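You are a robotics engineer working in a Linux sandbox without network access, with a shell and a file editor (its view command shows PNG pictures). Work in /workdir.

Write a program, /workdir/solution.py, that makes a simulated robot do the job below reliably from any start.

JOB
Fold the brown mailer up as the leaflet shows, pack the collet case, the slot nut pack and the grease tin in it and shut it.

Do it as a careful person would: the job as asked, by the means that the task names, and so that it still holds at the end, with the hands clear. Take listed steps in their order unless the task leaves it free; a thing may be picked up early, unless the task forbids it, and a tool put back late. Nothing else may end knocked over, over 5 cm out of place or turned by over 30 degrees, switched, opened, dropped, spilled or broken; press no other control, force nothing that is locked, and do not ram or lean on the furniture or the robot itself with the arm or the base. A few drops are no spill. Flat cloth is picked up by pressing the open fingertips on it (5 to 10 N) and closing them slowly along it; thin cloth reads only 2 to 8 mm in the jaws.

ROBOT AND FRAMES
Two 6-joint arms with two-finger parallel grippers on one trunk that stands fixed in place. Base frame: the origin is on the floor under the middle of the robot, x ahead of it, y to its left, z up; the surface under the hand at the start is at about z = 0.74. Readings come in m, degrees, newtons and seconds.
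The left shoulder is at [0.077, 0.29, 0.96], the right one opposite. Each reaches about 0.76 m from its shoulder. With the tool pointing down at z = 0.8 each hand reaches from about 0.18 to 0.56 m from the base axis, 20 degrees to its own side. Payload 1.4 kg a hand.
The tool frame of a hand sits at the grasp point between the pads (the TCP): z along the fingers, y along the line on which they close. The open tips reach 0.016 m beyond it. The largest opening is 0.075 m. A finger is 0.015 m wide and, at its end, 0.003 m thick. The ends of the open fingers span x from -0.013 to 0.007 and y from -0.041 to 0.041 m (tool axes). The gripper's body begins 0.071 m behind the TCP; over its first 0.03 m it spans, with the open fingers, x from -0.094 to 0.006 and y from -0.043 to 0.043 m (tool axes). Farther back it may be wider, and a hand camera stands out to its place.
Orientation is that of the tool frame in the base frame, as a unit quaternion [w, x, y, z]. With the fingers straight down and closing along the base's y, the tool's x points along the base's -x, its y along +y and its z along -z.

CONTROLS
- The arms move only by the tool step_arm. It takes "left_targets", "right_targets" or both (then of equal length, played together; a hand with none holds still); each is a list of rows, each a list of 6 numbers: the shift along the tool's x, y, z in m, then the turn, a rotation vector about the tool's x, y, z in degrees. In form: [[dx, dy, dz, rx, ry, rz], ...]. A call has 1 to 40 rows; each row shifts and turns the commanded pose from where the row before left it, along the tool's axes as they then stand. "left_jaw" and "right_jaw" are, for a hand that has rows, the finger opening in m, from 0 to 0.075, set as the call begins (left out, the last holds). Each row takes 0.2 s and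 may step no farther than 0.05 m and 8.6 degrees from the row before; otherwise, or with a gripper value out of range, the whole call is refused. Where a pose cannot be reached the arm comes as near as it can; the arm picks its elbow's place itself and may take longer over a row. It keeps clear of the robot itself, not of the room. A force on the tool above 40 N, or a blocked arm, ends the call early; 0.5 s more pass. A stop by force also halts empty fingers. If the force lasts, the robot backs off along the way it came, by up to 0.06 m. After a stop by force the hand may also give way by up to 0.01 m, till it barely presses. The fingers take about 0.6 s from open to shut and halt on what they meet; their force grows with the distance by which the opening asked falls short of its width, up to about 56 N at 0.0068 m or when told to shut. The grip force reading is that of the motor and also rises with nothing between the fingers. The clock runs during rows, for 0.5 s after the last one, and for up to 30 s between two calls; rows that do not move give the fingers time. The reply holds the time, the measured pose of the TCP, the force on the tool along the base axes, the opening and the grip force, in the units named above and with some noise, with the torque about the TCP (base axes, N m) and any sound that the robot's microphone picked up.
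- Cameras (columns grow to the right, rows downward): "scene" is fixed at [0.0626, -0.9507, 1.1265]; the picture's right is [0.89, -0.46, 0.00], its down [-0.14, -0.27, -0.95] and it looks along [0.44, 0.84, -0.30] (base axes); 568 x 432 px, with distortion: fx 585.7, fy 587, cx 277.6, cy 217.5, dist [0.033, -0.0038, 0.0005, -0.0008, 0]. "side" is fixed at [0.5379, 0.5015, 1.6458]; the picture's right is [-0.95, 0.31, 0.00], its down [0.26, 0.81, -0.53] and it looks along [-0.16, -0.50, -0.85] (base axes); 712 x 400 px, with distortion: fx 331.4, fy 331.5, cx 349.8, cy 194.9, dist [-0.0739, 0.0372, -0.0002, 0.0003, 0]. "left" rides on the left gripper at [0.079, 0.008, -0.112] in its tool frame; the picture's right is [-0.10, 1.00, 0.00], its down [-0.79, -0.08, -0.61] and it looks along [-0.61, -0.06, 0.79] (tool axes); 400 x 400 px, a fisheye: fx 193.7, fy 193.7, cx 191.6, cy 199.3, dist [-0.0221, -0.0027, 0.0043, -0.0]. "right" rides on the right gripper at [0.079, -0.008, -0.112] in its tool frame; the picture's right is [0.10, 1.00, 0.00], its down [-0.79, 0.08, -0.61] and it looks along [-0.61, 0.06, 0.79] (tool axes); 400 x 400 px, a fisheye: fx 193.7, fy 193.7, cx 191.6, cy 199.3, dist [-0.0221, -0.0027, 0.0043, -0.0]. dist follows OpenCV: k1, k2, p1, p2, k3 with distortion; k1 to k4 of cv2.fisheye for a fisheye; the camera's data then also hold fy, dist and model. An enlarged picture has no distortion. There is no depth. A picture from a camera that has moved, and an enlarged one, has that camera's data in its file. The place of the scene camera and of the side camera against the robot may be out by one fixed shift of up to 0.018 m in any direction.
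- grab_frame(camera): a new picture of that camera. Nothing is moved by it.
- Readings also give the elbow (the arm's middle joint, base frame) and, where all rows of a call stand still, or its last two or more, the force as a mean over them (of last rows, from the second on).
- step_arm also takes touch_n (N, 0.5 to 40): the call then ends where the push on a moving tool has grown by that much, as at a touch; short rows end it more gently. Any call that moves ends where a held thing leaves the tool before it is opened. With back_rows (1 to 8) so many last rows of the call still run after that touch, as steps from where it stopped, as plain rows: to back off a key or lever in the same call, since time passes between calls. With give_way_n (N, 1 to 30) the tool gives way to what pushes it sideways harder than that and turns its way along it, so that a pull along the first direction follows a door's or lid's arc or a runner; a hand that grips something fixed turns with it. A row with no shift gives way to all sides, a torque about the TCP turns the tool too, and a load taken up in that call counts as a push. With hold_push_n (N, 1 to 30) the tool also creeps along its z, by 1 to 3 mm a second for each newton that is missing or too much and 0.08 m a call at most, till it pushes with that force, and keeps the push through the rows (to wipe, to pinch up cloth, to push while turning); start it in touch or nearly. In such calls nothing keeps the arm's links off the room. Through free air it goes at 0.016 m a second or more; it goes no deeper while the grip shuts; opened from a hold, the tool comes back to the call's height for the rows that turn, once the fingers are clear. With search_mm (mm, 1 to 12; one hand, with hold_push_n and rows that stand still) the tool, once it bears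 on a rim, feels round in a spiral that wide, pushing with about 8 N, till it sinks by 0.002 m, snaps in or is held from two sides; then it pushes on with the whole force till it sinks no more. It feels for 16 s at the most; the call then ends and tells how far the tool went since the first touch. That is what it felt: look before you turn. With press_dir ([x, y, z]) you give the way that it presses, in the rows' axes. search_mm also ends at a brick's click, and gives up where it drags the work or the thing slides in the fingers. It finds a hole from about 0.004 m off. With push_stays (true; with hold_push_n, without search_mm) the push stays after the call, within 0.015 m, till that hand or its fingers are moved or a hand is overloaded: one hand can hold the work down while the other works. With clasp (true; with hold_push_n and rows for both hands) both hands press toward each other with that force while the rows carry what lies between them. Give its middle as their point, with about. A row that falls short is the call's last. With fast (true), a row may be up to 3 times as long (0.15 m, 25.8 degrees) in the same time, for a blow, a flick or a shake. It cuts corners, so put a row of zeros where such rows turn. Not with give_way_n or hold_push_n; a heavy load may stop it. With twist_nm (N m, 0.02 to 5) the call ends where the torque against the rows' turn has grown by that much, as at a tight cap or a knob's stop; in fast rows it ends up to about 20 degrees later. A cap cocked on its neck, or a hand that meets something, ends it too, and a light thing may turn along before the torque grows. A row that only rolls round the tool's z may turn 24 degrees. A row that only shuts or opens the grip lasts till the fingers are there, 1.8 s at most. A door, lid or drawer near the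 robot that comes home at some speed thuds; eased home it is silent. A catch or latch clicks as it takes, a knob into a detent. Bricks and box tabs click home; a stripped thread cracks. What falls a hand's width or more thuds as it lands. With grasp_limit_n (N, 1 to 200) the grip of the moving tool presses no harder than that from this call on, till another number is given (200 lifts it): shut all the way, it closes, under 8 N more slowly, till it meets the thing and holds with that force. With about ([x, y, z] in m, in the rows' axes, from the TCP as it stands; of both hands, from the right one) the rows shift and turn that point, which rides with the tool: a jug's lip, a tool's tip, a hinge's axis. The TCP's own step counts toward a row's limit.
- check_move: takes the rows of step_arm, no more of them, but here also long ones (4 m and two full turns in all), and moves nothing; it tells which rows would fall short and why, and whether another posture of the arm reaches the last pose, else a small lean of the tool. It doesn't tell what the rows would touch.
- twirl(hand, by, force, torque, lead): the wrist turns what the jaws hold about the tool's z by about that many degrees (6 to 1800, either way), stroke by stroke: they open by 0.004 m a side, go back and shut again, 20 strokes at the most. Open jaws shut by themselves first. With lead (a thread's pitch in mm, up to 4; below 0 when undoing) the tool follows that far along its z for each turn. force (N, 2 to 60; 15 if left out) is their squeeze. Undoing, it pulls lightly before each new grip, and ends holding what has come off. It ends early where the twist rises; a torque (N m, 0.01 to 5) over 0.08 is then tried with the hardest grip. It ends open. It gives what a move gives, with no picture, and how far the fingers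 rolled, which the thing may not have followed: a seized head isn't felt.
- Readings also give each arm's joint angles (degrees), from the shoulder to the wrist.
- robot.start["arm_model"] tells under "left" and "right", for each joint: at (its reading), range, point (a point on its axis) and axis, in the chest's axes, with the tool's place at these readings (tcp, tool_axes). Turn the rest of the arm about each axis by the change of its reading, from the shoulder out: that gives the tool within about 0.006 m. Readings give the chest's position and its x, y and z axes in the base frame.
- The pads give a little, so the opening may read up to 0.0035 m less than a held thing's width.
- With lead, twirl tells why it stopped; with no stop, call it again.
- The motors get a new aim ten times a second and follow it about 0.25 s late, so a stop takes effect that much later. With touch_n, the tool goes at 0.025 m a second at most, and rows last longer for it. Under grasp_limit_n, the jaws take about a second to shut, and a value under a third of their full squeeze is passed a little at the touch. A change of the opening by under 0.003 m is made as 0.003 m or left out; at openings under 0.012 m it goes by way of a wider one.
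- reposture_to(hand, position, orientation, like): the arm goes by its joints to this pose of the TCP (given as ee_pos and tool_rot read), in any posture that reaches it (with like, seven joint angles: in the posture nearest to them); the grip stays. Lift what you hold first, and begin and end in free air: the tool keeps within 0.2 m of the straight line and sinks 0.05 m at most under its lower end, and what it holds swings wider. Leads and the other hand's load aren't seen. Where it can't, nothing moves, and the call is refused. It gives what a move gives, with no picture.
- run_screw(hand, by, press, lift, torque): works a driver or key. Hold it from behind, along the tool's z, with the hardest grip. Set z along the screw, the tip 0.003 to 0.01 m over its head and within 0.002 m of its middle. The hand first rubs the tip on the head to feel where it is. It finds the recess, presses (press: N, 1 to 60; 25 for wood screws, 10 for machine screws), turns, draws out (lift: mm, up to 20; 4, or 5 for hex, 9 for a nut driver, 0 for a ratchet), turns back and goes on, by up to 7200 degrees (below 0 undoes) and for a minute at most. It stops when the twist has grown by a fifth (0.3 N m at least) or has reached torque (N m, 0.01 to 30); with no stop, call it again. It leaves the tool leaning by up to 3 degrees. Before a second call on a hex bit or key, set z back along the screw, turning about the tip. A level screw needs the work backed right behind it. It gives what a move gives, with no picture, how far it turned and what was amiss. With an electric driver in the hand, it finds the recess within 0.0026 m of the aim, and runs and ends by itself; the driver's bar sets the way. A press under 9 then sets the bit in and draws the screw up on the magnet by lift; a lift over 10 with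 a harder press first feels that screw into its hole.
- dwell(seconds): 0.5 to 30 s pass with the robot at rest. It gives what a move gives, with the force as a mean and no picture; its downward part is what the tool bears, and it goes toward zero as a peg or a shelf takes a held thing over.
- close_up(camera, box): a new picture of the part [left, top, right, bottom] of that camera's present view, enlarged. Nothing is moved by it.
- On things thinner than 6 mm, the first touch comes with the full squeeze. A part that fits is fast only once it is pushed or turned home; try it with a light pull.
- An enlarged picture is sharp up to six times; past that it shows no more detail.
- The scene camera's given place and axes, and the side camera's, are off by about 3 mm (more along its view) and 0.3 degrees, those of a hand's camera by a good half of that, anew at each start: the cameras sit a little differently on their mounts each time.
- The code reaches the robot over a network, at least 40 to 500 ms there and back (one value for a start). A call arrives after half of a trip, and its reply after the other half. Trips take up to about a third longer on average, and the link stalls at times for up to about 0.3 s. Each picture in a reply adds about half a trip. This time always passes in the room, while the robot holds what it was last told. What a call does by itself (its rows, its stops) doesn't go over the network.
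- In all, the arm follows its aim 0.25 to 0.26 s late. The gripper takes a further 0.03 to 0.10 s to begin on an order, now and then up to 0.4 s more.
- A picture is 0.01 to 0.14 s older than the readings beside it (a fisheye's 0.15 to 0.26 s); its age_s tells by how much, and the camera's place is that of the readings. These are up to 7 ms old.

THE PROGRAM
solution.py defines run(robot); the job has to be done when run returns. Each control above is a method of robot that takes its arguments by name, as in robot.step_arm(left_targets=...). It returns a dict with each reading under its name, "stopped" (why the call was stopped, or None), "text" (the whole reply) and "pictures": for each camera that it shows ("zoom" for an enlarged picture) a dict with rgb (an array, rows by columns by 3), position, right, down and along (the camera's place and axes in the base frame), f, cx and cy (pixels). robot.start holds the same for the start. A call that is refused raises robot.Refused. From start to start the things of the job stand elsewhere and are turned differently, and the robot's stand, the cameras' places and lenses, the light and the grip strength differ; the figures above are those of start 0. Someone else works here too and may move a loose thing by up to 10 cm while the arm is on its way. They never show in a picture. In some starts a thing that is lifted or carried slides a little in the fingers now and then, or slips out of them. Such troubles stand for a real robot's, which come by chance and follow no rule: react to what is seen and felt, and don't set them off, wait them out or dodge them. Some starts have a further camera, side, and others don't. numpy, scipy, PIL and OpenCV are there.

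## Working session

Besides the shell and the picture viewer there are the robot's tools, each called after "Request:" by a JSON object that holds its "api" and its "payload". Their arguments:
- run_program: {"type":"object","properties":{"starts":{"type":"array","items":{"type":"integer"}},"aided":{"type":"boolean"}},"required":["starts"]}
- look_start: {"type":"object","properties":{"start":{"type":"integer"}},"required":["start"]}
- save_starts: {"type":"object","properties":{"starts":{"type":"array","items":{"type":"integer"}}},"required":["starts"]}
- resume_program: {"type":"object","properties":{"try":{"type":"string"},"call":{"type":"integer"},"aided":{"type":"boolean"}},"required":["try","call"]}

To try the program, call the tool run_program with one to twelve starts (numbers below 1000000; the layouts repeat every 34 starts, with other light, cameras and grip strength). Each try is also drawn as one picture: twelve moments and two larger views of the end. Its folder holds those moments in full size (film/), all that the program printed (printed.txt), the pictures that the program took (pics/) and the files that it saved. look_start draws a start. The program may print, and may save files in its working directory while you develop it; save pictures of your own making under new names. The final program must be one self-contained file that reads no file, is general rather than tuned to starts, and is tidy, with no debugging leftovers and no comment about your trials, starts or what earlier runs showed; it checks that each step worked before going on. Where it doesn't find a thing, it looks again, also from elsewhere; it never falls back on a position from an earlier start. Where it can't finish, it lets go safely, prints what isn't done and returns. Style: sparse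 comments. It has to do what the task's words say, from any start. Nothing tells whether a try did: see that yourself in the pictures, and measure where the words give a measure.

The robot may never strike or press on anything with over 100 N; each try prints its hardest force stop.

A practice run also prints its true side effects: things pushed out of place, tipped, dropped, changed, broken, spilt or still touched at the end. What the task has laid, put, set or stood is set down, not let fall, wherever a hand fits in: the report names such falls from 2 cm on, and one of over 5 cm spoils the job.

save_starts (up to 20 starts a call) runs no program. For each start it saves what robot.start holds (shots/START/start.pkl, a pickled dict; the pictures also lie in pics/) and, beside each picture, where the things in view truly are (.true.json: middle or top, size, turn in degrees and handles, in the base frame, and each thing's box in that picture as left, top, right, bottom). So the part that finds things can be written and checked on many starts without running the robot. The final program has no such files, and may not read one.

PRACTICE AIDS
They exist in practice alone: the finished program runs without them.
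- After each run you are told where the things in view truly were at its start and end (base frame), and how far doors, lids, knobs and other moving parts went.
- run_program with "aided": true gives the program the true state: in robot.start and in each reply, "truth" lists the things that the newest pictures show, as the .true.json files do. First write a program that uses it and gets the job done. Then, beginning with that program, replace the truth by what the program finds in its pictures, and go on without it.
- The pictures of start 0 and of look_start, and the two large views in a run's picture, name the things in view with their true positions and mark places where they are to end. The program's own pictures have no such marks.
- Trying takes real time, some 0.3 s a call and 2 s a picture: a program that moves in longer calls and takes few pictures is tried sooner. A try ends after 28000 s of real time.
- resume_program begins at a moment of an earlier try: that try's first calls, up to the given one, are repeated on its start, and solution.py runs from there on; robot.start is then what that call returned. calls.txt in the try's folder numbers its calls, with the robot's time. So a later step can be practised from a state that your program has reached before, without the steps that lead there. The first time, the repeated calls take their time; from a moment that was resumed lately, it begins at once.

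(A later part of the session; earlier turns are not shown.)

Request:
{"api": "run_program", "payload": {"starts": [636,637,638,639,640,641,642,643,644,645,646,647], "aided": false}}

```text
start 636: the program ran to its end; ended at 1195 s after 879 calls; force stops 0; side effects: none; picture: runs/176_start636/film.png
truly, at the start (base frame, m): brown mailer middle [0.498, 0.036, 0.741], turned -31.0 degrees; collet case middle [0.424, -0.156, 0.75], turned 157.0 degrees; brown mailer inside top [0.5, 0.039, 0.743], turned -31.0 degrees; slot nut pack middle [0.52, -0.168, 0.751], turned -5.0 degrees; grease tin middle [0.371, 0.281, 0.749], turned 132.0 degrees; brown mailer left inner wall middle [0.344, 0.129, 0.741], turned to 0.0 degrees (shut 90.0, open 0.0); brown mailer left wall top middle [0.369, 0.113, 0.741], turned to 0.0 degrees (shut 90.0, open 0.0); brown mailer left back ear middle [0.441, 0.162, 0.741], turned to 0.0 degrees (shut 90.0, open 0.0); brown mailer left outer wall middle [0.395, 0.098, 0.741], turned to -0.0 degrees (shut 90.0, open 0.0); brown mailer left lid wing middle [0.494, 0.226, 0.741], turned to 0.0 degrees (shut 90.0, open 0.0); brown mailer left front ear middle [0.36, 0.027, 0.741], turned to -0.0 degrees (shut 90.0, open 0.0); brown mailer front wall middle [0.456, -0.033, 0.741], turned to 0.0 degrees (shut 90.0, open 0.0); brown mailer back wall middle [0.539, 0.105, 0.741], turned to -0.0 degrees (shut 90.0, open 0.0); brown mailer right front ear middle [0.554, -0.09, 0.741], turned to -0.0 degrees (shut 90.0, open 0.0); brown mailer lid middle [0.58, 0.172, 0.741], turned to -0.0 degrees (shut 90.0, open 0.0); brown mailer tuck flap middle [0.619, 0.237, 0.741], turned to -0.0 degrees (shut 90.0, open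 0.0)
truly, at the end (base frame, m): brown mailer middle [0.398, 0.022, 0.741], turned -87.0 degrees; collet case middle [0.396, -0.032, 0.753], turned -177.0 degrees; brown mailer inside top [0.402, 0.022, 0.743], turned -87.0 degrees; slot nut pack middle [0.391, 0.077, 0.754], turned -1.0 degrees; grease tin middle [0.387, 0.024, 0.752], turned 135.0 degrees; brown mailer left wall top middle [0.393, 0.112, 0.794], turned to 93.6 degrees (shut 90.0, open 0.0); brown mailer left front ear middle [0.362, 0.11, 0.767], turned to 89.5 degrees (shut 90.0, open 0.0); brown mailer left outer wall middle [0.393, 0.115, 0.768], turned to 89.5 degrees (shut 90.0, open 0.0); brown mailer left lid wing middle [0.394, 0.104, 0.773], turned to 88.7 degrees (shut 90.0, open 0.0); brown mailer left inner wall middle [0.393, 0.108, 0.768], turned to 85.6 degrees (shut 90.0, open 0.0); brown mailer left back ear middle [0.423, 0.114, 0.766], turned to 89.5 degrees (shut 90.0, open 0.0); brown mailer right wall top middle [0.403, -0.068, 0.794], turned to 93.6 degrees (shut 90.0, open 0.0); brown mailer right front ear middle [0.372, -0.07, 0.767], turned to 89.5 degrees (shut 90.0, open 0.0); brown mailer right outer wall middle [0.403, -0.071, 0.768], turned to 89.5 degrees (shut 90.0, open 0.0); brown mailer right inner wall middle [0.402, -0.064, 0.768], turned to 85.6 degrees (shut 90.0, open 0.0); brown mailer right lid wing middle [0.402, -0.06, 0.773], turned to 88.7 degrees (shut 90.0, open 0.0)
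truly, parts that move: brown mailer left inner wall turns from 90 (shut) to 0 (open) degrees: 0 at the start, -0.1 to 99.4 on the way, 85.6 at the end; brown mailer left wall top turns from 90 (shut) to 0 (open) degrees: 0 at the start, -0.1 to 98.7 on the way, 93.6 at the end; brown mailer left back ear turns from 90 (shut) to 0 (open) degrees: 0 at the start, -4.2 to 131.6 on the way, 89.5 at the end; brown mailer left outer wall turns from 90 (shut) to 0 (open) degrees: -0 at the start, -4.8 to 90.7 on the way, 89.5 at the end; brown mailer left lid wing turns from 90 (shut) to 0 (open) degrees: 0 at the start, -6.8 to 92.1 on the way, 88.7 at the end; brown mailer left front ear turns from 90 (shut) to 0 (open) degrees: -0 at the start, -5.4 to 143.2 on the way, 89.5 at the end; brown mailer front wall turns from 90 (shut) to 0 (open) degrees: 0 at the start, -0.1 to 139.5 on the way, 89.1 at the end; brown mailer back wall turns from 90 (shut) to 0 (open) degrees: -0 at the start, -0 to 91.5 on the way, 91.4 at the end
bringing the mailer into place: a finger slips off the edge
The mailer is folded, packed and shut.

start 637: the program ran to its end; ended at 1247 s after 1141 calls; force stops 0; side effects: none; picture: runs/176_start637/film.png
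truly, at the start (base frame, m): brown mailer middle [0.367, -0.035, 0.741], turned -25.0 degrees; collet case middle [0.222, -0.348, 0.75], turned -17.0 degrees; brown mailer inside top [0.369, -0.031, 0.743], turned -25.0 degrees; slot nut pack middle [0.253, -0.206, 0.751], turned -170.0 degrees; grease tin middle [0.238, 0.28, 0.749], turned -63.0 degrees; brown mailer left back ear middle [0.299, 0.085, 0.741], turned to 0.0 degrees (shut 90.0, open 0.0); brown mailer left wall top middle [0.232, 0.029, 0.741], turned to 0.0 degrees (shut 90.0, open 0.0); brown mailer left outer wall middle [0.259, 0.017, 0.741], turned to -0.0 degrees (shut 90.0, open 0.0); brown mailer front wall middle [0.333, -0.107, 0.741], turned to 0.0 degrees (shut 90.0, open 0.0); brown mailer left inner wall middle [0.206, 0.042, 0.741], turned to 0.0 degrees (shut 90.0, open 0.0); brown mailer right front ear middle [0.436, -0.155, 0.741], turned to -0.0 degrees (shut 90.0, open 0.0); brown mailer left lid wing middle [0.345, 0.154, 0.741], turned to 0.0 degrees (shut 90.0, open 0.0); brown mailer left front ear middle [0.231, -0.058, 0.741], turned to -0.0 degrees (shut 90.0, open 0.0); brown mailer back wall middle [0.402, 0.038, 0.741], turned to -0.0 degrees (shut 90.0, open 0.0); brown mailer lid middle [0.436, 0.109, 0.741], turned to -0.0 degrees (shut 90.0, open 0.0); brown mailer right outer wall middle [0.476, -0.086, 0.741], turned to -0.0 degrees (shut 90.0, open 0.0)
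truly, at the end (base frame, m): brown mailer middle [0.402, 0.029, 0.741], turned -91.0 degrees; collet case middle [0.394, -0.022, 0.753], turned -179.0 degrees; brown mailer inside top [0.406, 0.029, 0.743], turned -91.0 degrees; grease tin middle [0.389, 0.033, 0.752], turned 36.0 degrees; leaflet middle [0.46, -0.486, 0.873], turned -103.0 degrees; brown mailer left wall top middle [0.402, 0.12, 0.794], turned to 93.6 degrees (shut 90.0, open 0.0); brown mailer left front ear middle [0.372, 0.12, 0.767], turned to 89.5 degrees (shut 90.0, open 0.0); brown mailer left outer wall middle [0.402, 0.123, 0.768], turned to 89.5 degrees (shut 90.0, open 0.0); brown mailer left lid wing middle [0.402, 0.112, 0.773], turned to 88.7 degrees (shut 90.0, open 0.0); brown mailer left inner wall middle [0.402, 0.116, 0.768], turned to 85.6 degrees (shut 90.0, open 0.0); brown mailer left back ear middle [0.432, 0.119, 0.766], turned to 89.5 degrees (shut 90.0, open 0.0); brown mailer right wall top middle [0.401, -0.061, 0.794], turned to 93.7 degrees (shut 90.0, open 0.0); brown mailer right outer wall middle [0.401, -0.064, 0.768], turned to 89.5 degrees (shut 90.0, open 0.0); brown mailer right inner wall middle [0.401, -0.057, 0.768], turned to 85.6 degrees (shut 90.0, open 0.0); brown mailer right lid wing middle [0.401, -0.053, 0.773], turned to 88.7 degrees (shut 90.0, open 0.0); brown mailer lid middle [0.402, 0.029, 0.792], turned to 91.1 degrees (shut 90.0, open 0.0)
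truly, parts that move: brown mailer left back ear turns from 90 (shut) to 0 (open) degrees: 0 at the start, -4.1 to 133.6 on the way, 89.5 at the end; brown mailer left wall top turns from 90 (shut) to 0 (open) degrees: 0 at the start, -0.4 to 98.7 on the way, 93.6 at the end; brown mailer left outer wall turns from 90 (shut) to 0 (open) degrees: -0 at the start, -2.8 to 90.7 on the way, 89.5 at the end; brown mailer front wall turns from 90 (shut) to 0 (open) degrees: 0 at the start, -0.1 to 139.8 on the way, 89 at the end; brown mailer left inner wall turns from 90 (shut) to 0 (open) degrees: 0 at the start, -0.3 to 106.4 on the way, 85.6 at the end; brown mailer right front ear turns from 90 (shut) to 0 (open) degrees: -0 at the start, -10.5 to 143.2 on the way, 89.5 at the end; brown mailer left lid wing turns from 90 (shut) to 0 (open) degrees: 0 at the start, -6.4 to 91.5 on the way, 88.7 at the end; brown mailer left front ear turns from 90 (shut) to 0 (open) degrees: -0 at the start, -5.6 to 146.3 on the way, 89.5 at the end
bringing the mailer into place: a finger slips off the edge
bringing the mailer into place: a finger slips off the edge
bringing the mailer into place: a finger slips off the edge
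setting the walls upright: the left hand is not where it was sent
setting the walls upright: the left hand is not where it was sent
setting the walls upright: the left hand is not where it was sent
The mailer is folded, packed and shut.

start 638: the program ran to its end; ended at 1021 s after 845 calls; force stops 0; side effects: none; picture: runs/176_start638/film.png
truly, at the start (base frame, m): brown mailer middle [0.385, 0.099, 0.741], turned -134.0 degrees; collet case middle [0.434, -0.309, 0.75], turned 35.0 degrees; brown mailer inside top [0.388, 0.096, 0.743], turned -134.0 degrees; slot nut pack middle [0.397, -0.187, 0.751], turned 177.0 degrees; grease tin middle [0.376, 0.295, 0.749], turned 112.0 degrees; brown mailer left front ear middle [0.406, 0.235, 0.741], turned to -0.0 degrees (shut 90.0, open 0.0); brown mailer front wall middle [0.327, 0.154, 0.741], turned to 0.0 degrees (shut 90.0, open 0.0); brown mailer right back ear middle [0.364, -0.038, 0.741], turned to 0.0 degrees (shut 90.0, open 0.0); brown mailer right inner wall middle [0.262, -0.031, 0.741], turned to 0.0 degrees (shut 90.0, open 0.0); brown mailer left outer wall middle [0.468, 0.185, 0.741], turned to -0.0 degrees (shut 90.0, open 0.0); brown mailer right wall top middle [0.282, -0.01, 0.741], turned to 0.0 degrees (shut 90.0, open 0.0); brown mailer left wall top middle [0.489, 0.207, 0.741], turned to 0.0 degrees (shut 90.0, open 0.0); brown mailer right outer wall middle [0.302, 0.012, 0.741], turned to -0.0 degrees (shut 90.0, open 0.0); brown mailer right lid wing middle [0.432, -0.085, 0.741], turned to 0.0 degrees (shut 90.0, open 0.0); brown mailer left inner wall middle [0.509, 0.228, 0.741], turned to 0.0 degrees (shut 90.0, open 0.0); brown mailer left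 back ear middle [0.521, 0.126, 0.741], turned to 0.0 degrees (shut 90.0, open 0.0)
truly, at the end (base frame, m): brown mailer middle [0.404, 0.029, 0.741], turned -89.0 degrees; collet case middle [0.401, -0.022, 0.753], turned 1.0 degrees; brown mailer inside top [0.408, 0.029, 0.743], turned -89.0 degrees; slot nut pack middle [0.396, 0.083, 0.754], turned 179.0 degrees; grease tin middle [0.391, 0.031, 0.752], turned 119.0 degrees; brown mailer left wall top middle [0.402, 0.119, 0.794], turned to 93.6 degrees (shut 90.0, open 0.0); brown mailer left front ear middle [0.372, 0.119, 0.767], turned to 89.5 degrees (shut 90.0, open 0.0); brown mailer left outer wall middle [0.402, 0.123, 0.768], turned to 89.5 degrees (shut 90.0, open 0.0); brown mailer left lid wing middle [0.403, 0.112, 0.773], turned to 88.7 degrees (shut 90.0, open 0.0); brown mailer left inner wall middle [0.402, 0.116, 0.768], turned to 85.7 degrees (shut 90.0, open 0.0); brown mailer left back ear middle [0.432, 0.12, 0.766], turned to 89.5 degrees (shut 90.0, open 0.0); brown mailer right wall top middle [0.406, -0.061, 0.794], turned to 93.4 degrees (shut 90.0, open 0.0); brown mailer right front ear middle [0.375, -0.061, 0.767], turned to 89.5 degrees (shut 90.0, open 0.0); brown mailer right outer wall middle [0.406, -0.064, 0.768], turned to 89.5 degrees (shut 90.0, open 0.0); leaflet middle [0.621, -0.426, 0.873], turned -93.0 degrees; brown mailer right inner wall middle [0.405, -0.057, 0.768], turned to 85.9 degrees (shut 90.0, open 0.0)
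truly, parts that move: brown mailer left front ear turns from 90 (shut) to 0 (open) degrees: -0 at the start, -5 to 145.3 on the way, 89.5 at the end; brown mailer front wall turns from 90 (shut) to 0 (open) degrees: 0 at the start, 0 to 139.5 on the way, 89.1 at the end; brown mailer right back ear turns from 90 (shut) to 0 (open) degrees: 0 at the start, -0.8 to 133.3 on the way, 89.5 at the end; brown mailer right inner wall turns from 90 (shut) to 0 (open) degrees: 0 at the start, 0 to 113 on the way, 85.9 at the end; brown mailer left outer wall turns from 90 (shut) to 0 (open) degrees: -0 at the start, -3.7 to 90.7 on the way, 89.5 at the end; brown mailer right wall top turns from 90 (shut) to 0 (open) degrees: 0 at the start, 0 to 95 on the way, 93.4 at the end; brown mailer left wall top turns from 90 (shut) to 0 (open) degrees: 0 at the start, 0 to 98.7 on the way, 93.6 at the end; brown mailer right outer wall turns from 90 (shut) to 0 (open) degrees: -0 at the start, -0.2 to 90.5 on the way, 89.5 at the end
The mailer is folded, packed and shut.

start 639: the program ran to its end; ended at 963 s after 790 calls; force stops 0; side effects: none; picture: runs/176_start639/film.png
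truly, at the start (base frame, m): brown mailer middle [0.358, 0.118, 0.741], turned -72.0 degrees; collet case middle [0.443, -0.135, 0.75], turned -24.0 degrees; brown mailer inside top [0.362, 0.119, 0.743], turned -72.0 degrees; slot nut pack middle [0.323, -0.162, 0.751], turned 126.0 degrees; grease tin middle [0.3, 0.427, 0.749], turned -115.0 degrees; brown mailer left wall top middle [0.313, 0.261, 0.741], turned to 0.0 degrees (shut 90.0, open 0.0); brown mailer left outer wall middle [0.322, 0.232, 0.741], turned to -0.0 degrees (shut 90.0, open 0.0); brown mailer left inner wall middle [0.304, 0.289, 0.741], turned to 0.0 degrees (shut 90.0, open 0.0); brown mailer right front ear middle [0.317, -0.014, 0.741], turned to -0.0 degrees (shut 90.0, open 0.0); brown mailer left front ear middle [0.248, 0.202, 0.741], turned to -0.0 degrees (shut 90.0, open 0.0); brown mailer left back ear middle [0.399, 0.25, 0.741], turned to 0.0 degrees (shut 90.0, open 0.0); brown mailer right outer wall middle [0.395, 0.004, 0.741], turned to -0.0 degrees (shut 90.0, open 0.0); brown mailer right wall top middle [0.404, -0.025, 0.741], turned to 0.0 degrees (shut 90.0, open 0.0); brown mailer right inner wall middle [0.413, -0.053, 0.741], turned to 0.0 degrees (shut 90.0, open 0.0); brown mailer front wall middle [0.282, 0.094, 0.741], turned to 0.0 degrees (shut 90.0, open 0.0); brown mailer back wall middle [0.435, 0.143, 0.741], turned to -0.0 degrees (shut 90.0, open 0.0)
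truly, at the end (base frame, m): brown mailer middle [0.405, 0.026, 0.741], turned -88.0 degrees; collet case middle [0.405, -0.027, 0.753], turned 2.0 degrees; brown mailer inside top [0.409, 0.026, 0.743], turned -88.0 degrees; slot nut pack middle [0.397, 0.079, 0.754], turned -179.0 degrees; grease tin middle [0.393, 0.027, 0.752], turned -53.0 degrees; brown mailer left wall top middle [0.402, 0.116, 0.794], turned to 93.2 degrees (shut 90.0, open 0.0); brown mailer left front ear middle [0.371, 0.115, 0.767], turned to 89.5 degrees (shut 90.0, open 0.0); brown mailer left outer wall middle [0.402, 0.119, 0.768], turned to 89.5 degrees (shut 90.0, open 0.0); brown mailer left lid wing middle [0.402, 0.108, 0.773], turned to 88.7 degrees (shut 90.0, open 0.0); brown mailer left inner wall middle [0.402, 0.112, 0.768], turned to 86.0 degrees (shut 90.0, open 0.0); brown mailer left back ear middle [0.432, 0.117, 0.766], turned to 89.5 degrees (shut 90.0, open 0.0); leaflet middle [0.593, -0.397, 0.873], turned -90.0 degrees; brown mailer right wall top middle [0.408, -0.064, 0.794], turned to 93.6 degrees (shut 90.0, open 0.0); brown mailer right front ear middle [0.377, -0.065, 0.767], turned to 89.5 degrees (shut 90.0, open 0.0); brown mailer right outer wall middle [0.408, -0.068, 0.768], turned to 89.5 degrees (shut 90.0, open 0.0); brown mailer right inner wall middle [0.408, -0.06, 0.768], turned to 85.7 degrees (shut 90.0, open 0.0)
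truly, parts that move: brown mailer left wall top turns from 90 (shut) to 0 (open) degrees: 0 at the start, -0.3 to 94.7 on the way, 93.2 at the end; brown mailer left outer wall turns from 90 (shut) to 0 (open) degrees: -0 at the start, -0.8 to 90.5 on the way, 89.5 at the end; brown mailer left inner wall turns from 90 (shut) to 0 (open) degrees: 0 at the start, -0.3 to 106.7 on the way, 86 at the end; brown mailer right front ear turns from 90 (shut) to 0 (open) degrees: -0 at the start, -9.8 to 143.8 on the way, 89.5 at the end; brown mailer left front ear turns from 90 (shut) to 0 (open) degrees: -0 at the start, -6.1 to 144.3 on the way, 89.5 at the end; brown mailer left back ear turns from 90 (shut) to 0 (open) degrees: 0 at the start, -4.4 to 132.8 on the way, 89.5 at the end; brown mailer right outer wall turns from 90 (shut) to 0 (open) degrees: -0 at the start, -0.2 to 90.5 on the way, 89.5 at the end; brown mailer right wall top turns from 90 (shut) to 0 (open) degrees: 0 at the start, -0.5 to 95 on the way, 93.6 at the end
picking up the slot nut pack: it has moved
The mailer is folded, packed and shut.

start 640: the program ran to its end; ended at 1230 s after 941 calls; force stops 1, the hardest at 40 N; side effects: none; picture: runs/176_start640/film.png
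truly, at the start (base frame, m): brown mailer middle [0.368, 0.208, 0.741], turned 56.0 degrees; collet case middle [0.41, -0.129, 0.75], turned 136.0 degrees; brown mailer inside top [0.365, 0.211, 0.743], turned 56.0 degrees; slot nut pack middle [0.299, -0.048, 0.751], turned 150.0 degrees; grease tin middle [0.238, 0.478, 0.749], turned 173.0 degrees; brown mailer lid middle [0.236, 0.299, 0.741], turned to -0.0 degrees (shut 90.0, open 0.0); brown mailer back wall middle [0.301, 0.254, 0.741], turned to -0.0 degrees (shut 90.0, open 0.0); brown mailer right lid wing middle [0.293, 0.383, 0.741], turned to 0.0 degrees (shut 90.0, open 0.0); brown mailer tuck flap middle [0.174, 0.341, 0.741], turned to -0.0 degrees (shut 90.0, open 0.0); brown mailer left lid wing middle [0.178, 0.216, 0.741], turned to 0.0 degrees (shut 90.0, open 0.0); brown mailer right back ear middle [0.367, 0.347, 0.741], turned to 0.0 degrees (shut 90.0, open 0.0); brown mailer left back ear middle [0.238, 0.16, 0.741], turned to 0.0 degrees (shut 90.0, open 0.0); brown mailer right outer wall middle [0.436, 0.307, 0.741], turned to -0.0 degrees (shut 90.0, open 0.0); brown mailer left outer wall middle [0.3, 0.11, 0.741], turned to -0.0 degrees (shut 90.0, open 0.0); brown mailer right wall top middle [0.453, 0.332, 0.741], turned to 0.0 degrees (shut 90.0, open 0.0); leaflet middle [0.566, -0.358, 0.873], turned -89.0 degrees
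truly, at the end (base frame, m): brown mailer middle [0.397, 0.037, 0.741], turned -92.0 degrees; collet case middle [0.391, -0.014, 0.753], turned 176.0 degrees; brown mailer inside top [0.401, 0.037, 0.743], turned -92.0 degrees; slot nut pack middle [0.394, 0.096, 0.754], turned 174.0 degrees; grease tin middle [0.382, 0.044, 0.752], turned 51.0 degrees; brown mailer left wall top middle [0.4, 0.127, 0.794], turned to 93.6 degrees (shut 90.0, open 0.0); leaflet middle [0.566, -0.358, 0.873], turned -89.0 degrees; brown mailer left front ear middle [0.369, 0.128, 0.767], turned to 89.5 degrees (shut 90.0, open 0.0); brown mailer left outer wall middle [0.4, 0.13, 0.768], turned to 89.5 degrees (shut 90.0, open 0.0); brown mailer left lid wing middle [0.4, 0.119, 0.773], turned to 88.7 degrees (shut 90.0, open 0.0); brown mailer left inner wall middle [0.4, 0.123, 0.768], turned to 85.7 degrees (shut 90.0, open 0.0); brown mailer left back ear middle [0.43, 0.126, 0.766], turned to 89.5 degrees (shut 90.0, open 0.0); brown mailer right wall top middle [0.394, -0.053, 0.794], turned to 93.7 degrees (shut 90.0, open 0.0); brown mailer right front ear middle [0.363, -0.052, 0.767], turned to 89.5 degrees (shut 90.0, open 0.0); brown mailer right outer wall middle [0.394, -0.057, 0.768], turned to 89.5 degrees (shut 90.0, open 0.0); brown mailer right inner wall middle [0.394, -0.05, 0.768], turned to 85.5 degrees (shut 90.0, open 0.0)
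truly, parts that move: brown mailer lid turns from 90 (shut) to 0 (open) degrees: -0 at the start, -1.2 to 91.1 on the way, 91.1 at the end; brown mailer back wall turns from 90 (shut) to 0 (open) degrees: -0 at the start, -0 to 91.5 on the way, 91.4 at the end; brown mailer right lid wing turns from 90 (shut) to 0 (open) degrees: 0 at the start, 0 to 89.6 on the way, 88.7 at the end; brown mailer tuck flap turns from 90 (shut) to 0 (open) degrees: -0 at the start, -0 to 146 on the way, 88.4 at the end; brown mailer left lid wing turns from 90 (shut) to 0 (open) degrees: 0 at the start, -7.2 to 91.5 on the way, 88.7 at the end; brown mailer right back ear turns from 90 (shut) to 0 (open) degrees: 0 at the start, -0.8 to 135.3 on the way, 89.5 at the end; brown mailer left back ear turns from 90 (shut) to 0 (open) degrees: 0 at the start, -4.3 to 132.2 on the way, 89.5 at the end; brown mailer right outer wall turns from 90 (shut) to 0 (open) degrees: -0 at the start, -0.2 to 90.5 on the way, 89.5 at the end
The mailer is folded, packed and shut.

start 641: the program ran to its end; ended at 1061 s after 829 calls; force stops 0; side effects: none; picture: runs/176_start641/film.png
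truly, at the start (base frame, m): brown mailer middle [0.377, 0.004, 0.741], turned -114.0 degrees; collet case middle [0.439, -0.248, 0.75], turned -118.0 degrees; brown mailer inside top [0.381, 0.002, 0.743], turned -114.0 degrees; slot nut pack middle [0.344, -0.27, 0.751], turned -30.0 degrees; grease tin middle [0.379, 0.264, 0.749], turned -1.0 degrees; brown mailer front wall middle [0.304, 0.036, 0.741], turned to 0.0 degrees (shut 90.0, open 0.0); brown mailer right inner wall middle [0.305, -0.16, 0.741], turned to 0.0 degrees (shut 90.0, open 0.0); brown mailer right wall top middle [0.317, -0.133, 0.741], turned to 0.0 degrees (shut 90.0, open 0.0); brown mailer right back ear middle [0.404, -0.132, 0.741], turned to 0.0 degrees (shut 90.0, open 0.0); brown mailer right outer wall middle [0.329, -0.106, 0.741], turned to -0.0 degrees (shut 90.0, open 0.0); brown mailer left front ear middle [0.351, 0.139, 0.741], turned to -0.0 degrees (shut 90.0, open 0.0); brown mailer right front ear middle [0.259, -0.068, 0.741], turned to -0.0 degrees (shut 90.0, open 0.0); brown mailer right lid wing middle [0.484, -0.154, 0.741], turned to 0.0 degrees (shut 90.0, open 0.0); brown mailer left outer wall middle [0.426, 0.114, 0.741], turned to -0.0 degrees (shut 90.0, open 0.0); brown mailer left wall top middle [0.438, 0.141, 0.741], turned to 0.0 degrees (shut 90.0, open 0.0); brown mailer back wall middle [0.451, -0.029, 0.741], turned to -0.0 degrees (shut 90.0, open 0.0)
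truly, at the end (base frame, m): brown mailer middle [0.391, 0.021, 0.741], turned -92.0 degrees; collet case middle [0.39, -0.032, 0.753], turned 180.0 degrees; brown mailer inside top [0.395, 0.021, 0.743], turned -92.0 degrees; slot nut pack middle [0.389, 0.074, 0.754], turned -4.0 degrees; grease tin middle [0.385, 0.022, 0.752], turned 2.0 degrees; brown mailer left wall top middle [0.394, 0.111, 0.794], turned to 93.6 degrees (shut 90.0, open 0.0); brown mailer left front ear middle [0.363, 0.112, 0.767], turned to 89.5 degrees (shut 90.0, open 0.0); brown mailer left outer wall middle [0.394, 0.114, 0.768], turned to 89.5 degrees (shut 90.0, open 0.0); brown mailer left lid wing middle [0.394, 0.103, 0.773], turned to 88.7 degrees (shut 90.0, open 0.0); brown mailer left inner wall middle [0.394, 0.107, 0.768], turned to 85.7 degrees (shut 90.0, open 0.0); brown mailer left back ear middle [0.424, 0.11, 0.766], turned to 89.5 degrees (shut 90.0, open 0.0); brown mailer right wall top middle [0.389, -0.069, 0.794], turned to 93.6 degrees (shut 90.0, open 0.0); brown mailer right front ear middle [0.358, -0.068, 0.767], turned to 89.5 degrees (shut 90.0, open 0.0); brown mailer right outer wall middle [0.389, -0.073, 0.768], turned to 89.5 degrees (shut 90.0, open 0.0); brown mailer right inner wall middle [0.389, -0.065, 0.768], turned to 85.6 degrees (shut 90.0, open 0.0); brown mailer right lid wing middle [0.389, -0.062, 0.773], turned to 88.7 degrees (shut 90.0, open 0.0)
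truly, parts that move: brown mailer front wall turns from 90 (shut) to 0 (open) degrees: 0 at the start, 0 to 139.3 on the way, 89.1 at the end; brown mailer right inner wall turns from 90 (shut) to 0 (open) degrees: 0 at the start, -0.1 to 109.6 on the way, 85.6 at the end; brown mailer right wall top turns from 90 (shut) to 0 (open) degrees: 0 at the start, -0.2 to 95 on the way, 93.6 at the end; brown mailer right back ear turns from 90 (shut) to 0 (open) degrees: 0 at the start, -1.2 to 135.2 on the way, 89.5 at the end; brown mailer right outer wall turns from 90 (shut) to 0 (open) degrees: -0 at the start, -0.2 to 90.5 on the way, 89.5 at the end; brown mailer left front ear turns from 90 (shut) to 0 (open) degrees: -0 at the start, -5.4 to 143.7 on the way, 89.5 at the end; brown mailer right front ear turns from 90 (shut) to 0 (open) degrees: -0 at the start, -9.6 to 145.3 on the way, 89.5 at the end; brown mailer right lid wing turns from 90 (shut) to 0 (open) degrees: 0 at the start, 0 to 90.2 on the way, 88.7 at the end
The mailer is folded, packed and shut.

start 642: the program ran to its end; ended at 1008 s after 809 calls; force stops 0; side effects: none; picture: runs/176_start642/film.png
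truly, at the start (base frame, m): brown mailer middle [0.414, -0.024, 0.741], turned -75.0 degrees; collet case middle [0.446, -0.271, 0.75], turned -7.0 degrees; brown mailer inside top [0.417, -0.023, 0.743], turned -75.0 degrees; slot nut pack middle [0.618, -0.183, 0.751], turned 167.0 degrees; grease tin middle [0.639, 0.202, 0.749], turned -146.0 degrees; brown mailer left front ear middle [0.307, 0.065, 0.741], turned to -0.0 degrees (shut 90.0, open 0.0); brown mailer left wall top middle [0.374, 0.121, 0.741], turned to 0.0 degrees (shut 90.0, open 0.0); brown mailer left outer wall middle [0.382, 0.092, 0.741], turned to -0.0 degrees (shut 90.0, open 0.0); brown mailer right front ear middle [0.367, -0.154, 0.741], turned to -0.0 degrees (shut 90.0, open 0.0); brown mailer left inner wall middle [0.367, 0.149, 0.741], turned to 0.0 degrees (shut 90.0, open 0.0); brown mailer right inner wall middle [0.46, -0.197, 0.741], turned to 0.0 degrees (shut 90.0, open 0.0); brown mailer right wall top middle [0.453, -0.169, 0.741], turned to 0.0 degrees (shut 90.0, open 0.0); brown mailer right outer wall middle [0.445, -0.14, 0.741], turned to -0.0 degrees (shut 90.0, open 0.0); brown mailer front wall middle [0.336, -0.045, 0.741], turned to 0.0 degrees (shut 90.0, open 0.0); brown mailer left back ear middle [0.46, 0.106, 0.741], turned to 0.0 degrees (shut 90.0, open 0.0); brown mailer right back ear middle [0.52, -0.113, 0.741], turned to 0.0 degrees (shut 90.0, open 0.0)
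truly, at the end (base frame, m): brown mailer middle [0.397, 0.026, 0.741], turned -87.0 degrees; collet case middle [0.399, -0.03, 0.753], turned 1.0 degrees; brown mailer inside top [0.401, 0.026, 0.743], turned -87.0 degrees; slot nut pack middle [0.389, 0.078, 0.754], turned -178.0 degrees; brown mailer left wall top middle [0.393, 0.116, 0.794], turned to 93.5 degrees (shut 90.0, open 0.0); brown mailer left front ear middle [0.362, 0.114, 0.767], turned to 89.5 degrees (shut 90.0, open 0.0); brown mailer left outer wall middle [0.392, 0.119, 0.768], turned to 89.5 degrees (shut 90.0, open 0.0); brown mailer left lid wing middle [0.393, 0.108, 0.773], turned to 88.7 degrees (shut 90.0, open 0.0); brown mailer left inner wall middle [0.393, 0.112, 0.768], turned to 85.7 degrees (shut 90.0, open 0.0); brown mailer left back ear middle [0.422, 0.118, 0.766], turned to 89.5 degrees (shut 90.0, open 0.0); brown mailer right wall top middle [0.402, -0.064, 0.794], turned to 93.5 degrees (shut 90.0, open 0.0); brown mailer right front ear middle [0.371, -0.066, 0.767], turned to 89.5 degrees (shut 90.0, open 0.0); brown mailer right outer wall middle [0.402, -0.067, 0.768], turned to 89.5 degrees (shut 90.0, open 0.0); brown mailer right inner wall middle [0.402, -0.06, 0.768], turned to 85.8 degrees (shut 90.0, open 0.0); brown mailer right lid wing middle [0.402, -0.056, 0.773], turned to 88.7 degrees (shut 90.0, open 0.0); brown mailer right back ear middle [0.432, -0.062, 0.766], turned to 89.5 degrees (shut 90.0, open 0.0)
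truly, parts that move: brown mailer left front ear turns from 90 (shut) to 0 (open) degrees: -0 at the start, -5.8 to 142.4 on the way, 89.5 at the end; brown mailer left wall top turns from 90 (shut) to 0 (open) degrees: 0 at the start, -0.1 to 95 on the way, 93.5 at the end; brown mailer left outer wall turns from 90 (shut) to 0 (open) degrees: -0 at the start, -2.1 to 90.5 on the way, 89.5 at the end; brown mailer right front ear turns from 90 (shut) to 0 (open) degrees: -0 at the start, -10.5 to 144.6 on the way, 89.5 at the end; brown mailer left inner wall turns from 90 (shut) to 0 (open) degrees: 0 at the start, -0.1 to 101.1 on the way, 85.7 at the end; brown mailer right inner wall turns from 90 (shut) to 0 (open) degrees: 0 at the start, -0.1 to 109.4 on the way, 85.8 at the end; brown mailer right wall top turns from 90 (shut) to 0 (open) degrees: 0 at the start, -0.2 to 95 on the way, 93.5 at the end; brown mailer right outer wall turns from 90 (shut) to 0 (open) degrees: -0 at the start, -0.1 to 90.5 on the way, 89.5 at the end
picking up the grease tin: stopped in row 5 (left hand): the held thing left the tool; the commanded pose is now the measured one
The mailer is folded, packed and shut.

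start 643: the program ran to its end; ended at 1247 s after 916 calls; force stops 0; side effects: none; picture: runs/176_start643/film.png
truly, at the start (base frame, m): brown mailer middle [0.413, 0.152, 0.741], turned 2.0 degrees; collet case middle [0.283, -0.217, 0.75], turned 105.0 degrees; brown mailer inside top [0.413, 0.156, 0.743], turned 2.0 degrees; slot nut pack middle [0.461, -0.067, 0.751], turned -178.0 degrees; grease tin middle [0.291, 0.496, 0.749], turned -119.0 degrees; brown mailer left front ear middle [0.303, 0.068, 0.741], turned to -0.0 degrees (shut 90.0, open 0.0); brown mailer left wall top middle [0.264, 0.146, 0.741], turned to 0.0 degrees (shut 90.0, open 0.0); brown mailer left outer wall middle [0.293, 0.147, 0.741], turned to -0.0 degrees (shut 90.0, open 0.0); brown mailer left inner wall middle [0.234, 0.145, 0.741], turned to 0.0 degrees (shut 90.0, open 0.0); brown mailer front wall middle [0.417, 0.072, 0.741], turned to 0.0 degrees (shut 90.0, open 0.0); brown mailer left back ear middle [0.297, 0.227, 0.741], turned to 0.0 degrees (shut 90.0, open 0.0); brown mailer left lid wing middle [0.306, 0.308, 0.741], turned to 0.0 degrees (shut 90.0, open 0.0); brown mailer back wall middle [0.41, 0.233, 0.741], turned to -0.0 degrees (shut 90.0, open 0.0); brown mailer lid middle [0.407, 0.311, 0.741], turned to -0.0 degrees (shut 90.0, open 0.0); brown mailer tuck flap middle [0.404, 0.387, 0.741], turned to -0.0 degrees (shut 90.0, open 0.0); brown mailer right front ear middle [0.53, 0.078, 0.741], turned to -0.0 degrees (shut 90.0, open 0.0)
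truly, at the end (base frame, m): brown mailer middle [0.409, 0.033, 0.741], turned -91.0 degrees; collet case middle [0.402, -0.017, 0.753], turned -1.0 degrees; brown mailer inside top [0.413, 0.033, 0.743], turned -91.0 degrees; slot nut pack middle [0.406, 0.09, 0.754], turned 169.0 degrees; grease tin middle [0.396, 0.037, 0.752], turned -180.0 degrees; brown mailer left wall top middle [0.411, 0.123, 0.794], turned to 93.5 degrees (shut 90.0, open 0.0); leaflet middle [0.561, -0.369, 0.873], turned -91.0 degrees; brown mailer left front ear middle [0.38, 0.124, 0.767], turned to 89.5 degrees (shut 90.0, open 0.0); brown mailer left outer wall middle [0.411, 0.127, 0.768], turned to 89.5 degrees (shut 90.0, open 0.0); brown mailer left lid wing middle [0.411, 0.115, 0.773], turned to 88.7 degrees (shut 90.0, open 0.0); brown mailer left inner wall middle [0.411, 0.119, 0.768], turned to 85.7 degrees (shut 90.0, open 0.0); brown mailer left back ear middle [0.44, 0.123, 0.766], turned to 89.5 degrees (shut 90.0, open 0.0); brown mailer right wall top middle [0.408, -0.057, 0.794], turned to 93.3 degrees (shut 90.0, open 0.0); brown mailer right outer wall middle [0.408, -0.061, 0.768], turned to 89.5 degrees (shut 90.0, open 0.0); brown mailer lid middle [0.41, 0.033, 0.792], turned to 91.2 degrees (shut 90.0, open 0.0); brown mailer right inner wall middle [0.408, -0.053, 0.768], turned to 85.9 degrees (shut 90.0, open 0.0)
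truly, parts that move: brown mailer left front ear turns from 90 (shut) to 0 (open) degrees: -0 at the start, -5.9 to 140.6 on the way, 89.5 at the end; brown mailer left wall top turns from 90 (shut) to 0 (open) degrees: 0 at the start, -0.4 to 98.7 on the way, 93.5 at the end; brown mailer left outer wall turns from 90 (shut) to 0 (open) degrees: -0 at the start, -4.4 to 90.5 on the way, 89.5 at the end; brown mailer left inner wall turns from 90 (shut) to 0 (open) degrees: 0 at the start, -0.3 to 111.1 on the way, 85.7 at the end; brown mailer front wall turns from 90 (shut) to 0 (open) degrees: 0 at the start, 0 to 139.6 on the way, 89.1 at the end; brown mailer left back ear turns from 90 (shut) to 0 (open) degrees: 0 at the start, -4.5 to 134.8 on the way, 89.5 at the end; brown mailer left lid wing turns from 90 (shut) to 0 (open) degrees: 0 at the start, -5.7 to 90.1 on the way, 88.7 at the end; brown mailer back wall turns from 90 (shut) to 0 (open) degrees: -0 at the start, -0 to 91.5 on the way, 91.4 at the end
The mailer is folded, packed and shut.

start 644: the program ran to its end; ended at 1052 s after 844 calls; force stops 0; side effects: none; picture: runs/176_start644/film.png
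truly, at the start (base frame, m): brown mailer middle [0.42, 0.022, 0.741], turned -68.0 degrees; collet case middle [0.411, -0.319, 0.75], turned 84.0 degrees; brown mailer inside top [0.424, 0.023, 0.743], turned -68.0 degrees; slot nut pack middle [0.32, -0.344, 0.751], turned 93.0 degrees; grease tin middle [0.485, 0.312, 0.749], turned 114.0 degrees; brown mailer left front ear middle [0.304, 0.097, 0.741], turned to -0.0 degrees (shut 90.0, open 0.0); brown mailer left outer wall middle [0.375, 0.133, 0.741], turned to -0.0 degrees (shut 90.0, open 0.0); brown mailer left wall top middle [0.363, 0.16, 0.741], turned to 0.0 degrees (shut 90.0, open 0.0); brown mailer left inner wall middle [0.352, 0.187, 0.741], turned to 0.0 degrees (shut 90.0, open 0.0); brown mailer front wall middle [0.346, -0.009, 0.741], turned to 0.0 degrees (shut 90.0, open 0.0); brown mailer left back ear middle [0.45, 0.157, 0.741], turned to 0.0 degrees (shut 90.0, open 0.0); brown mailer back wall middle [0.495, 0.053, 0.741], turned to -0.0 degrees (shut 90.0, open 0.0); brown mailer right front ear middle [0.39, -0.113, 0.741], turned to -0.0 degrees (shut 90.0, open 0.0); brown mailer left lid wing middle [0.53, 0.177, 0.741], turned to 0.0 degrees (shut 90.0, open 0.0); brown mailer right outer wall middle [0.466, -0.089, 0.741], turned to -0.0 degrees (shut 90.0, open 0.0); brown mailer lid middle [0.568, 0.083, 0.741], turned to -0.0 degrees (shut 90.0, open 0.0)
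truly, at the end (base frame, m): brown mailer middle [0.394, 0.033, 0.741], turned -87.0 degrees; slot nut pack middle [0.383, 0.088, 0.754], turned -178.0 degrees; grease tin middle [0.384, 0.035, 0.752], turned 102.0 degrees; brown mailer left wall top middle [0.389, 0.123, 0.794], turned to 93.5 degrees (shut 90.0, open 0.0); brown mailer left front ear middle [0.358, 0.122, 0.767], turned to 89.5 degrees (shut 90.0, open 0.0); brown mailer left outer wall middle [0.389, 0.127, 0.768], turned to 89.5 degrees (shut 90.0, open 0.0); brown mailer left lid wing middle [0.39, 0.115, 0.773], turned to 88.7 degrees (shut 90.0, open 0.0); brown mailer left inner wall middle [0.389, 0.119, 0.768], turned to 85.8 degrees (shut 90.0, open 0.0); brown mailer left back ear middle [0.419, 0.125, 0.766], turned to 89.5 degrees (shut 90.0, open 0.0); leaflet middle [0.568, -0.477, 0.873], turned -88.0 degrees; brown mailer right wall top middle [0.398, -0.057, 0.794], turned to 93.6 degrees (shut 90.0, open 0.0); brown mailer right outer wall middle [0.399, -0.06, 0.768], turned to 89.5 degrees (shut 90.0, open 0.0); brown mailer right inner wall middle [0.398, -0.053, 0.768], turned to 85.7 degrees (shut 90.0, open 0.0); brown mailer right lid wing middle [0.398, -0.049, 0.773], turned to 88.7 degrees (shut 90.0, open 0.0); brown mailer right back ear middle [0.428, -0.055, 0.766], turned to 89.5 degrees (shut 90.0, open 0.0); brown mailer lid middle [0.394, 0.033, 0.792], turned to 91.1 degrees (shut 90.0, open 0.0)
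truly, parts that move: brown mailer left front ear turns from 90 (shut) to 0 (open) degrees: -0 at the start, -5.5 to 143.3 on the way, 89.5 at the end; brown mailer left outer wall turns from 90 (shut) to 0 (open) degrees: -0 at the start, -2.8 to 90.5 on the way, 89.5 at the end; brown mailer left wall top turns from 90 (shut) to 0 (open) degrees: 0 at the start, 0 to 98.7 on the way, 93.5 at the end; brown mailer left inner wall turns from 90 (shut) to 0 (open) degrees: 0 at the start, 0 to 105 on the way, 85.8 at the end; brown mailer front wall turns from 90 (shut) to 0 (open) degrees: 0 at the start, 0 to 139.3 on the way, 89 at the end; brown mailer left back ear turns from 90 (shut) to 0 (open) degrees: 0 at the start, -4.4 to 134.9 on the way, 89.5 at the end; brown mailer back wall turns from 90 (shut) to 0 (open) degrees: -0 at the start, -0 to 91.5 on the way, 91.4 at the end; brown mailer right front ear turns from 90 (shut) to 0 (open) degrees: -0 at the start, -9.6 to 145.3 on the way, 89.5 at the end
raising the front wall: the finger slips off the edge
carrying the slot nut pack: stopped in row 15 (right hand): the held thing left the tool; the commanded pose is now the measured one
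carrying the grease tin: stopped in row 6 (left hand): the held thing left the tool; the commanded pose is now the measured one
The mailer is folded, packed and shut.

start 645: the program ran to its end; ended at 911 s after 823 calls; force stops 1, the hardest at 40 N; side effects: none; picture: runs/176_start645/film.png
truly, at the start (base frame, m): brown mailer middle [0.423, 0.1, 0.741], turned -17.0 degrees; collet case middle [0.279, -0.213, 0.75], turned -39.0 degrees; brown mailer inside top [0.424, 0.103, 0.743], turned -17.0 degrees; slot nut pack middle [0.311, -0.092, 0.751], turned -16.0 degrees; grease tin middle [0.442, 0.42, 0.749], turned -53.0 degrees; brown mailer left front ear middle [0.291, 0.058, 0.741], turned to -0.0 degrees (shut 90.0, open 0.0); brown mailer front wall middle [0.399, 0.023, 0.741], turned to 0.0 degrees (shut 90.0, open 0.0); brown mailer left outer wall middle [0.308, 0.135, 0.741], turned to -0.0 degrees (shut 90.0, open 0.0); brown mailer left wall top middle [0.28, 0.144, 0.741], turned to 0.0 degrees (shut 90.0, open 0.0); brown mailer left inner wall middle [0.252, 0.153, 0.741], turned to 0.0 degrees (shut 90.0, open 0.0); brown mailer left back ear middle [0.338, 0.209, 0.741], turned to 0.0 degrees (shut 90.0, open 0.0); brown mailer left lid wing middle [0.374, 0.283, 0.741], turned to 0.0 degrees (shut 90.0, open 0.0); brown mailer right front ear middle [0.508, -0.01, 0.741], turned to -0.0 degrees (shut 90.0, open 0.0); brown mailer back wall middle [0.447, 0.177, 0.741], turned to -0.0 degrees (shut 90.0, open 0.0); brown mailer lid middle [0.47, 0.252, 0.741], turned to -0.0 degrees (shut 90.0, open 0.0); brown mailer right outer wall middle [0.537, 0.064, 0.741], turned to -0.0 degrees (shut 90.0,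 open 0.0)
truly, at the end (base frame, m): brown mailer middle [0.39, 0.016, 0.741], turned -89.0 degrees; collet case middle [0.385, -0.035, 0.753], turned -2.0 degrees; brown mailer inside top [0.394, 0.016, 0.743], turned -89.0 degrees; slot nut pack middle [0.386, 0.073, 0.754], turned -8.0 degrees; grease tin middle [0.38, 0.018, 0.752], turned -53.0 degrees; brown mailer left wall top middle [0.389, 0.107, 0.794], turned to 93.4 degrees (shut 90.0, open 0.0); brown mailer left front ear middle [0.358, 0.106, 0.767], turned to 89.5 degrees (shut 90.0, open 0.0); brown mailer left outer wall middle [0.389, 0.11, 0.768], turned to 89.5 degrees (shut 90.0, open 0.0); brown mailer left lid wing middle [0.389, 0.099, 0.773], turned to 88.8 degrees (shut 90.0, open 0.0); brown mailer left inner wall middle [0.389, 0.103, 0.768], turned to 85.9 degrees (shut 90.0, open 0.0); brown mailer left back ear middle [0.419, 0.107, 0.766], turned to 89.5 degrees (shut 90.0, open 0.0); brown mailer right wall top middle [0.391, -0.074, 0.794], turned to 93.6 degrees (shut 90.0, open 0.0); brown mailer right front ear middle [0.36, -0.074, 0.767], turned to 89.5 degrees (shut 90.0, open 0.0); leaflet middle [0.591, -0.44, 0.873], turned -91.0 degrees; brown mailer right outer wall middle [0.391, -0.077, 0.768], turned to 89.5 degrees (shut 90.0, open 0.0); brown mailer right inner wall middle [0.391, -0.07, 0.768], turned to 85.6 degrees (shut 90.0, open 0.0)
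truly, parts that move: brown mailer left front ear turns from 90 (shut) to 0 (open) degrees: -0 at the start, -5.4 to 141.8 on the way, 89.5 at the end; brown mailer front wall turns from 90 (shut) to 0 (open) degrees: 0 at the start, -0.2 to 139.4 on the way, 89.1 at the end; brown mailer left outer wall turns from 90 (shut) to 0 (open) degrees: -0 at the start, -2.3 to 90.7 on the way, 89.5 at the end; brown mailer left wall top turns from 90 (shut) to 0 (open) degrees: 0 at the start, 0 to 94.8 on the way, 93.4 at the end; brown mailer left inner wall turns from 90 (shut) to 0 (open) degrees: 0 at the start, 0 to 102.9 on the way, 85.9 at the end; brown mailer left back ear turns from 90 (shut) to 0 (open) degrees: 0 at the start, -4.9 to 135.5 on the way, 89.5 at the end; brown mailer left lid wing turns from 90 (shut) to 0 (open) degrees: 0 at the start, -6.1 to 92.3 on the way, 88.8 at the end; brown mailer right front ear turns from 90 (shut) to 0 (open) degrees: -0 at the start, -9.8 to 144.4 on the way, 89.5 at the end
raising the front wall: stopped in row 1 (right hand): the force on the tool passed its limit at 40 N (the readings are from after the stop); the commanded pose is now the measured one
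The mailer is folded, packed and shut.

start 646: the program ran to its end; ended at 1093 s after 928 calls; force stops 0; side effects: none; picture: runs/176_start646/film.png
truly, at the start (base frame, m): brown mailer middle [0.486, 0.077, 0.741], turned 42.0 degrees; collet case middle [0.41, -0.392, 0.75], turned -61.0 degrees; brown mailer inside top [0.484, 0.08, 0.743], turned 42.0 degrees; slot nut pack middle [0.381, -0.187, 0.751], turned 89.0 degrees; grease tin middle [0.581, 0.349, 0.749], turned -111.0 degrees; brown mailer left lid wing middle [0.303, 0.128, 0.741], turned to 0.0 degrees (shut 90.0, open 0.0); brown mailer left back ear middle [0.349, 0.059, 0.741], turned to 0.0 degrees (shut 90.0, open 0.0); brown mailer lid middle [0.379, 0.195, 0.741], turned to -0.0 degrees (shut 90.0, open 0.0); brown mailer back wall middle [0.432, 0.137, 0.741], turned to -0.0 degrees (shut 90.0, open 0.0); brown mailer tuck flap middle [0.328, 0.251, 0.741], turned to -0.0 degrees (shut 90.0, open 0.0); brown mailer left outer wall middle [0.398, -0.004, 0.741], turned to -0.0 degrees (shut 90.0, open 0.0); brown mailer left wall top middle [0.375, -0.024, 0.741], turned to 0.0 degrees (shut 90.0, open 0.0); brown mailer left inner wall middle [0.354, -0.043, 0.741], turned to 0.0 degrees (shut 90.0, open 0.0); brown mailer right lid wing middle [0.453, 0.264, 0.741], turned to 0.0 degrees (shut 90.0, open 0.0); brown mailer left front ear middle [0.456, -0.058, 0.741], turned to -0.0 degrees (shut 90.0, open 0.0); brown mailer right back ear middle [0.517, 0.212, 0.741], turned to 0.0 degrees (shut 90.0, open 0.0)
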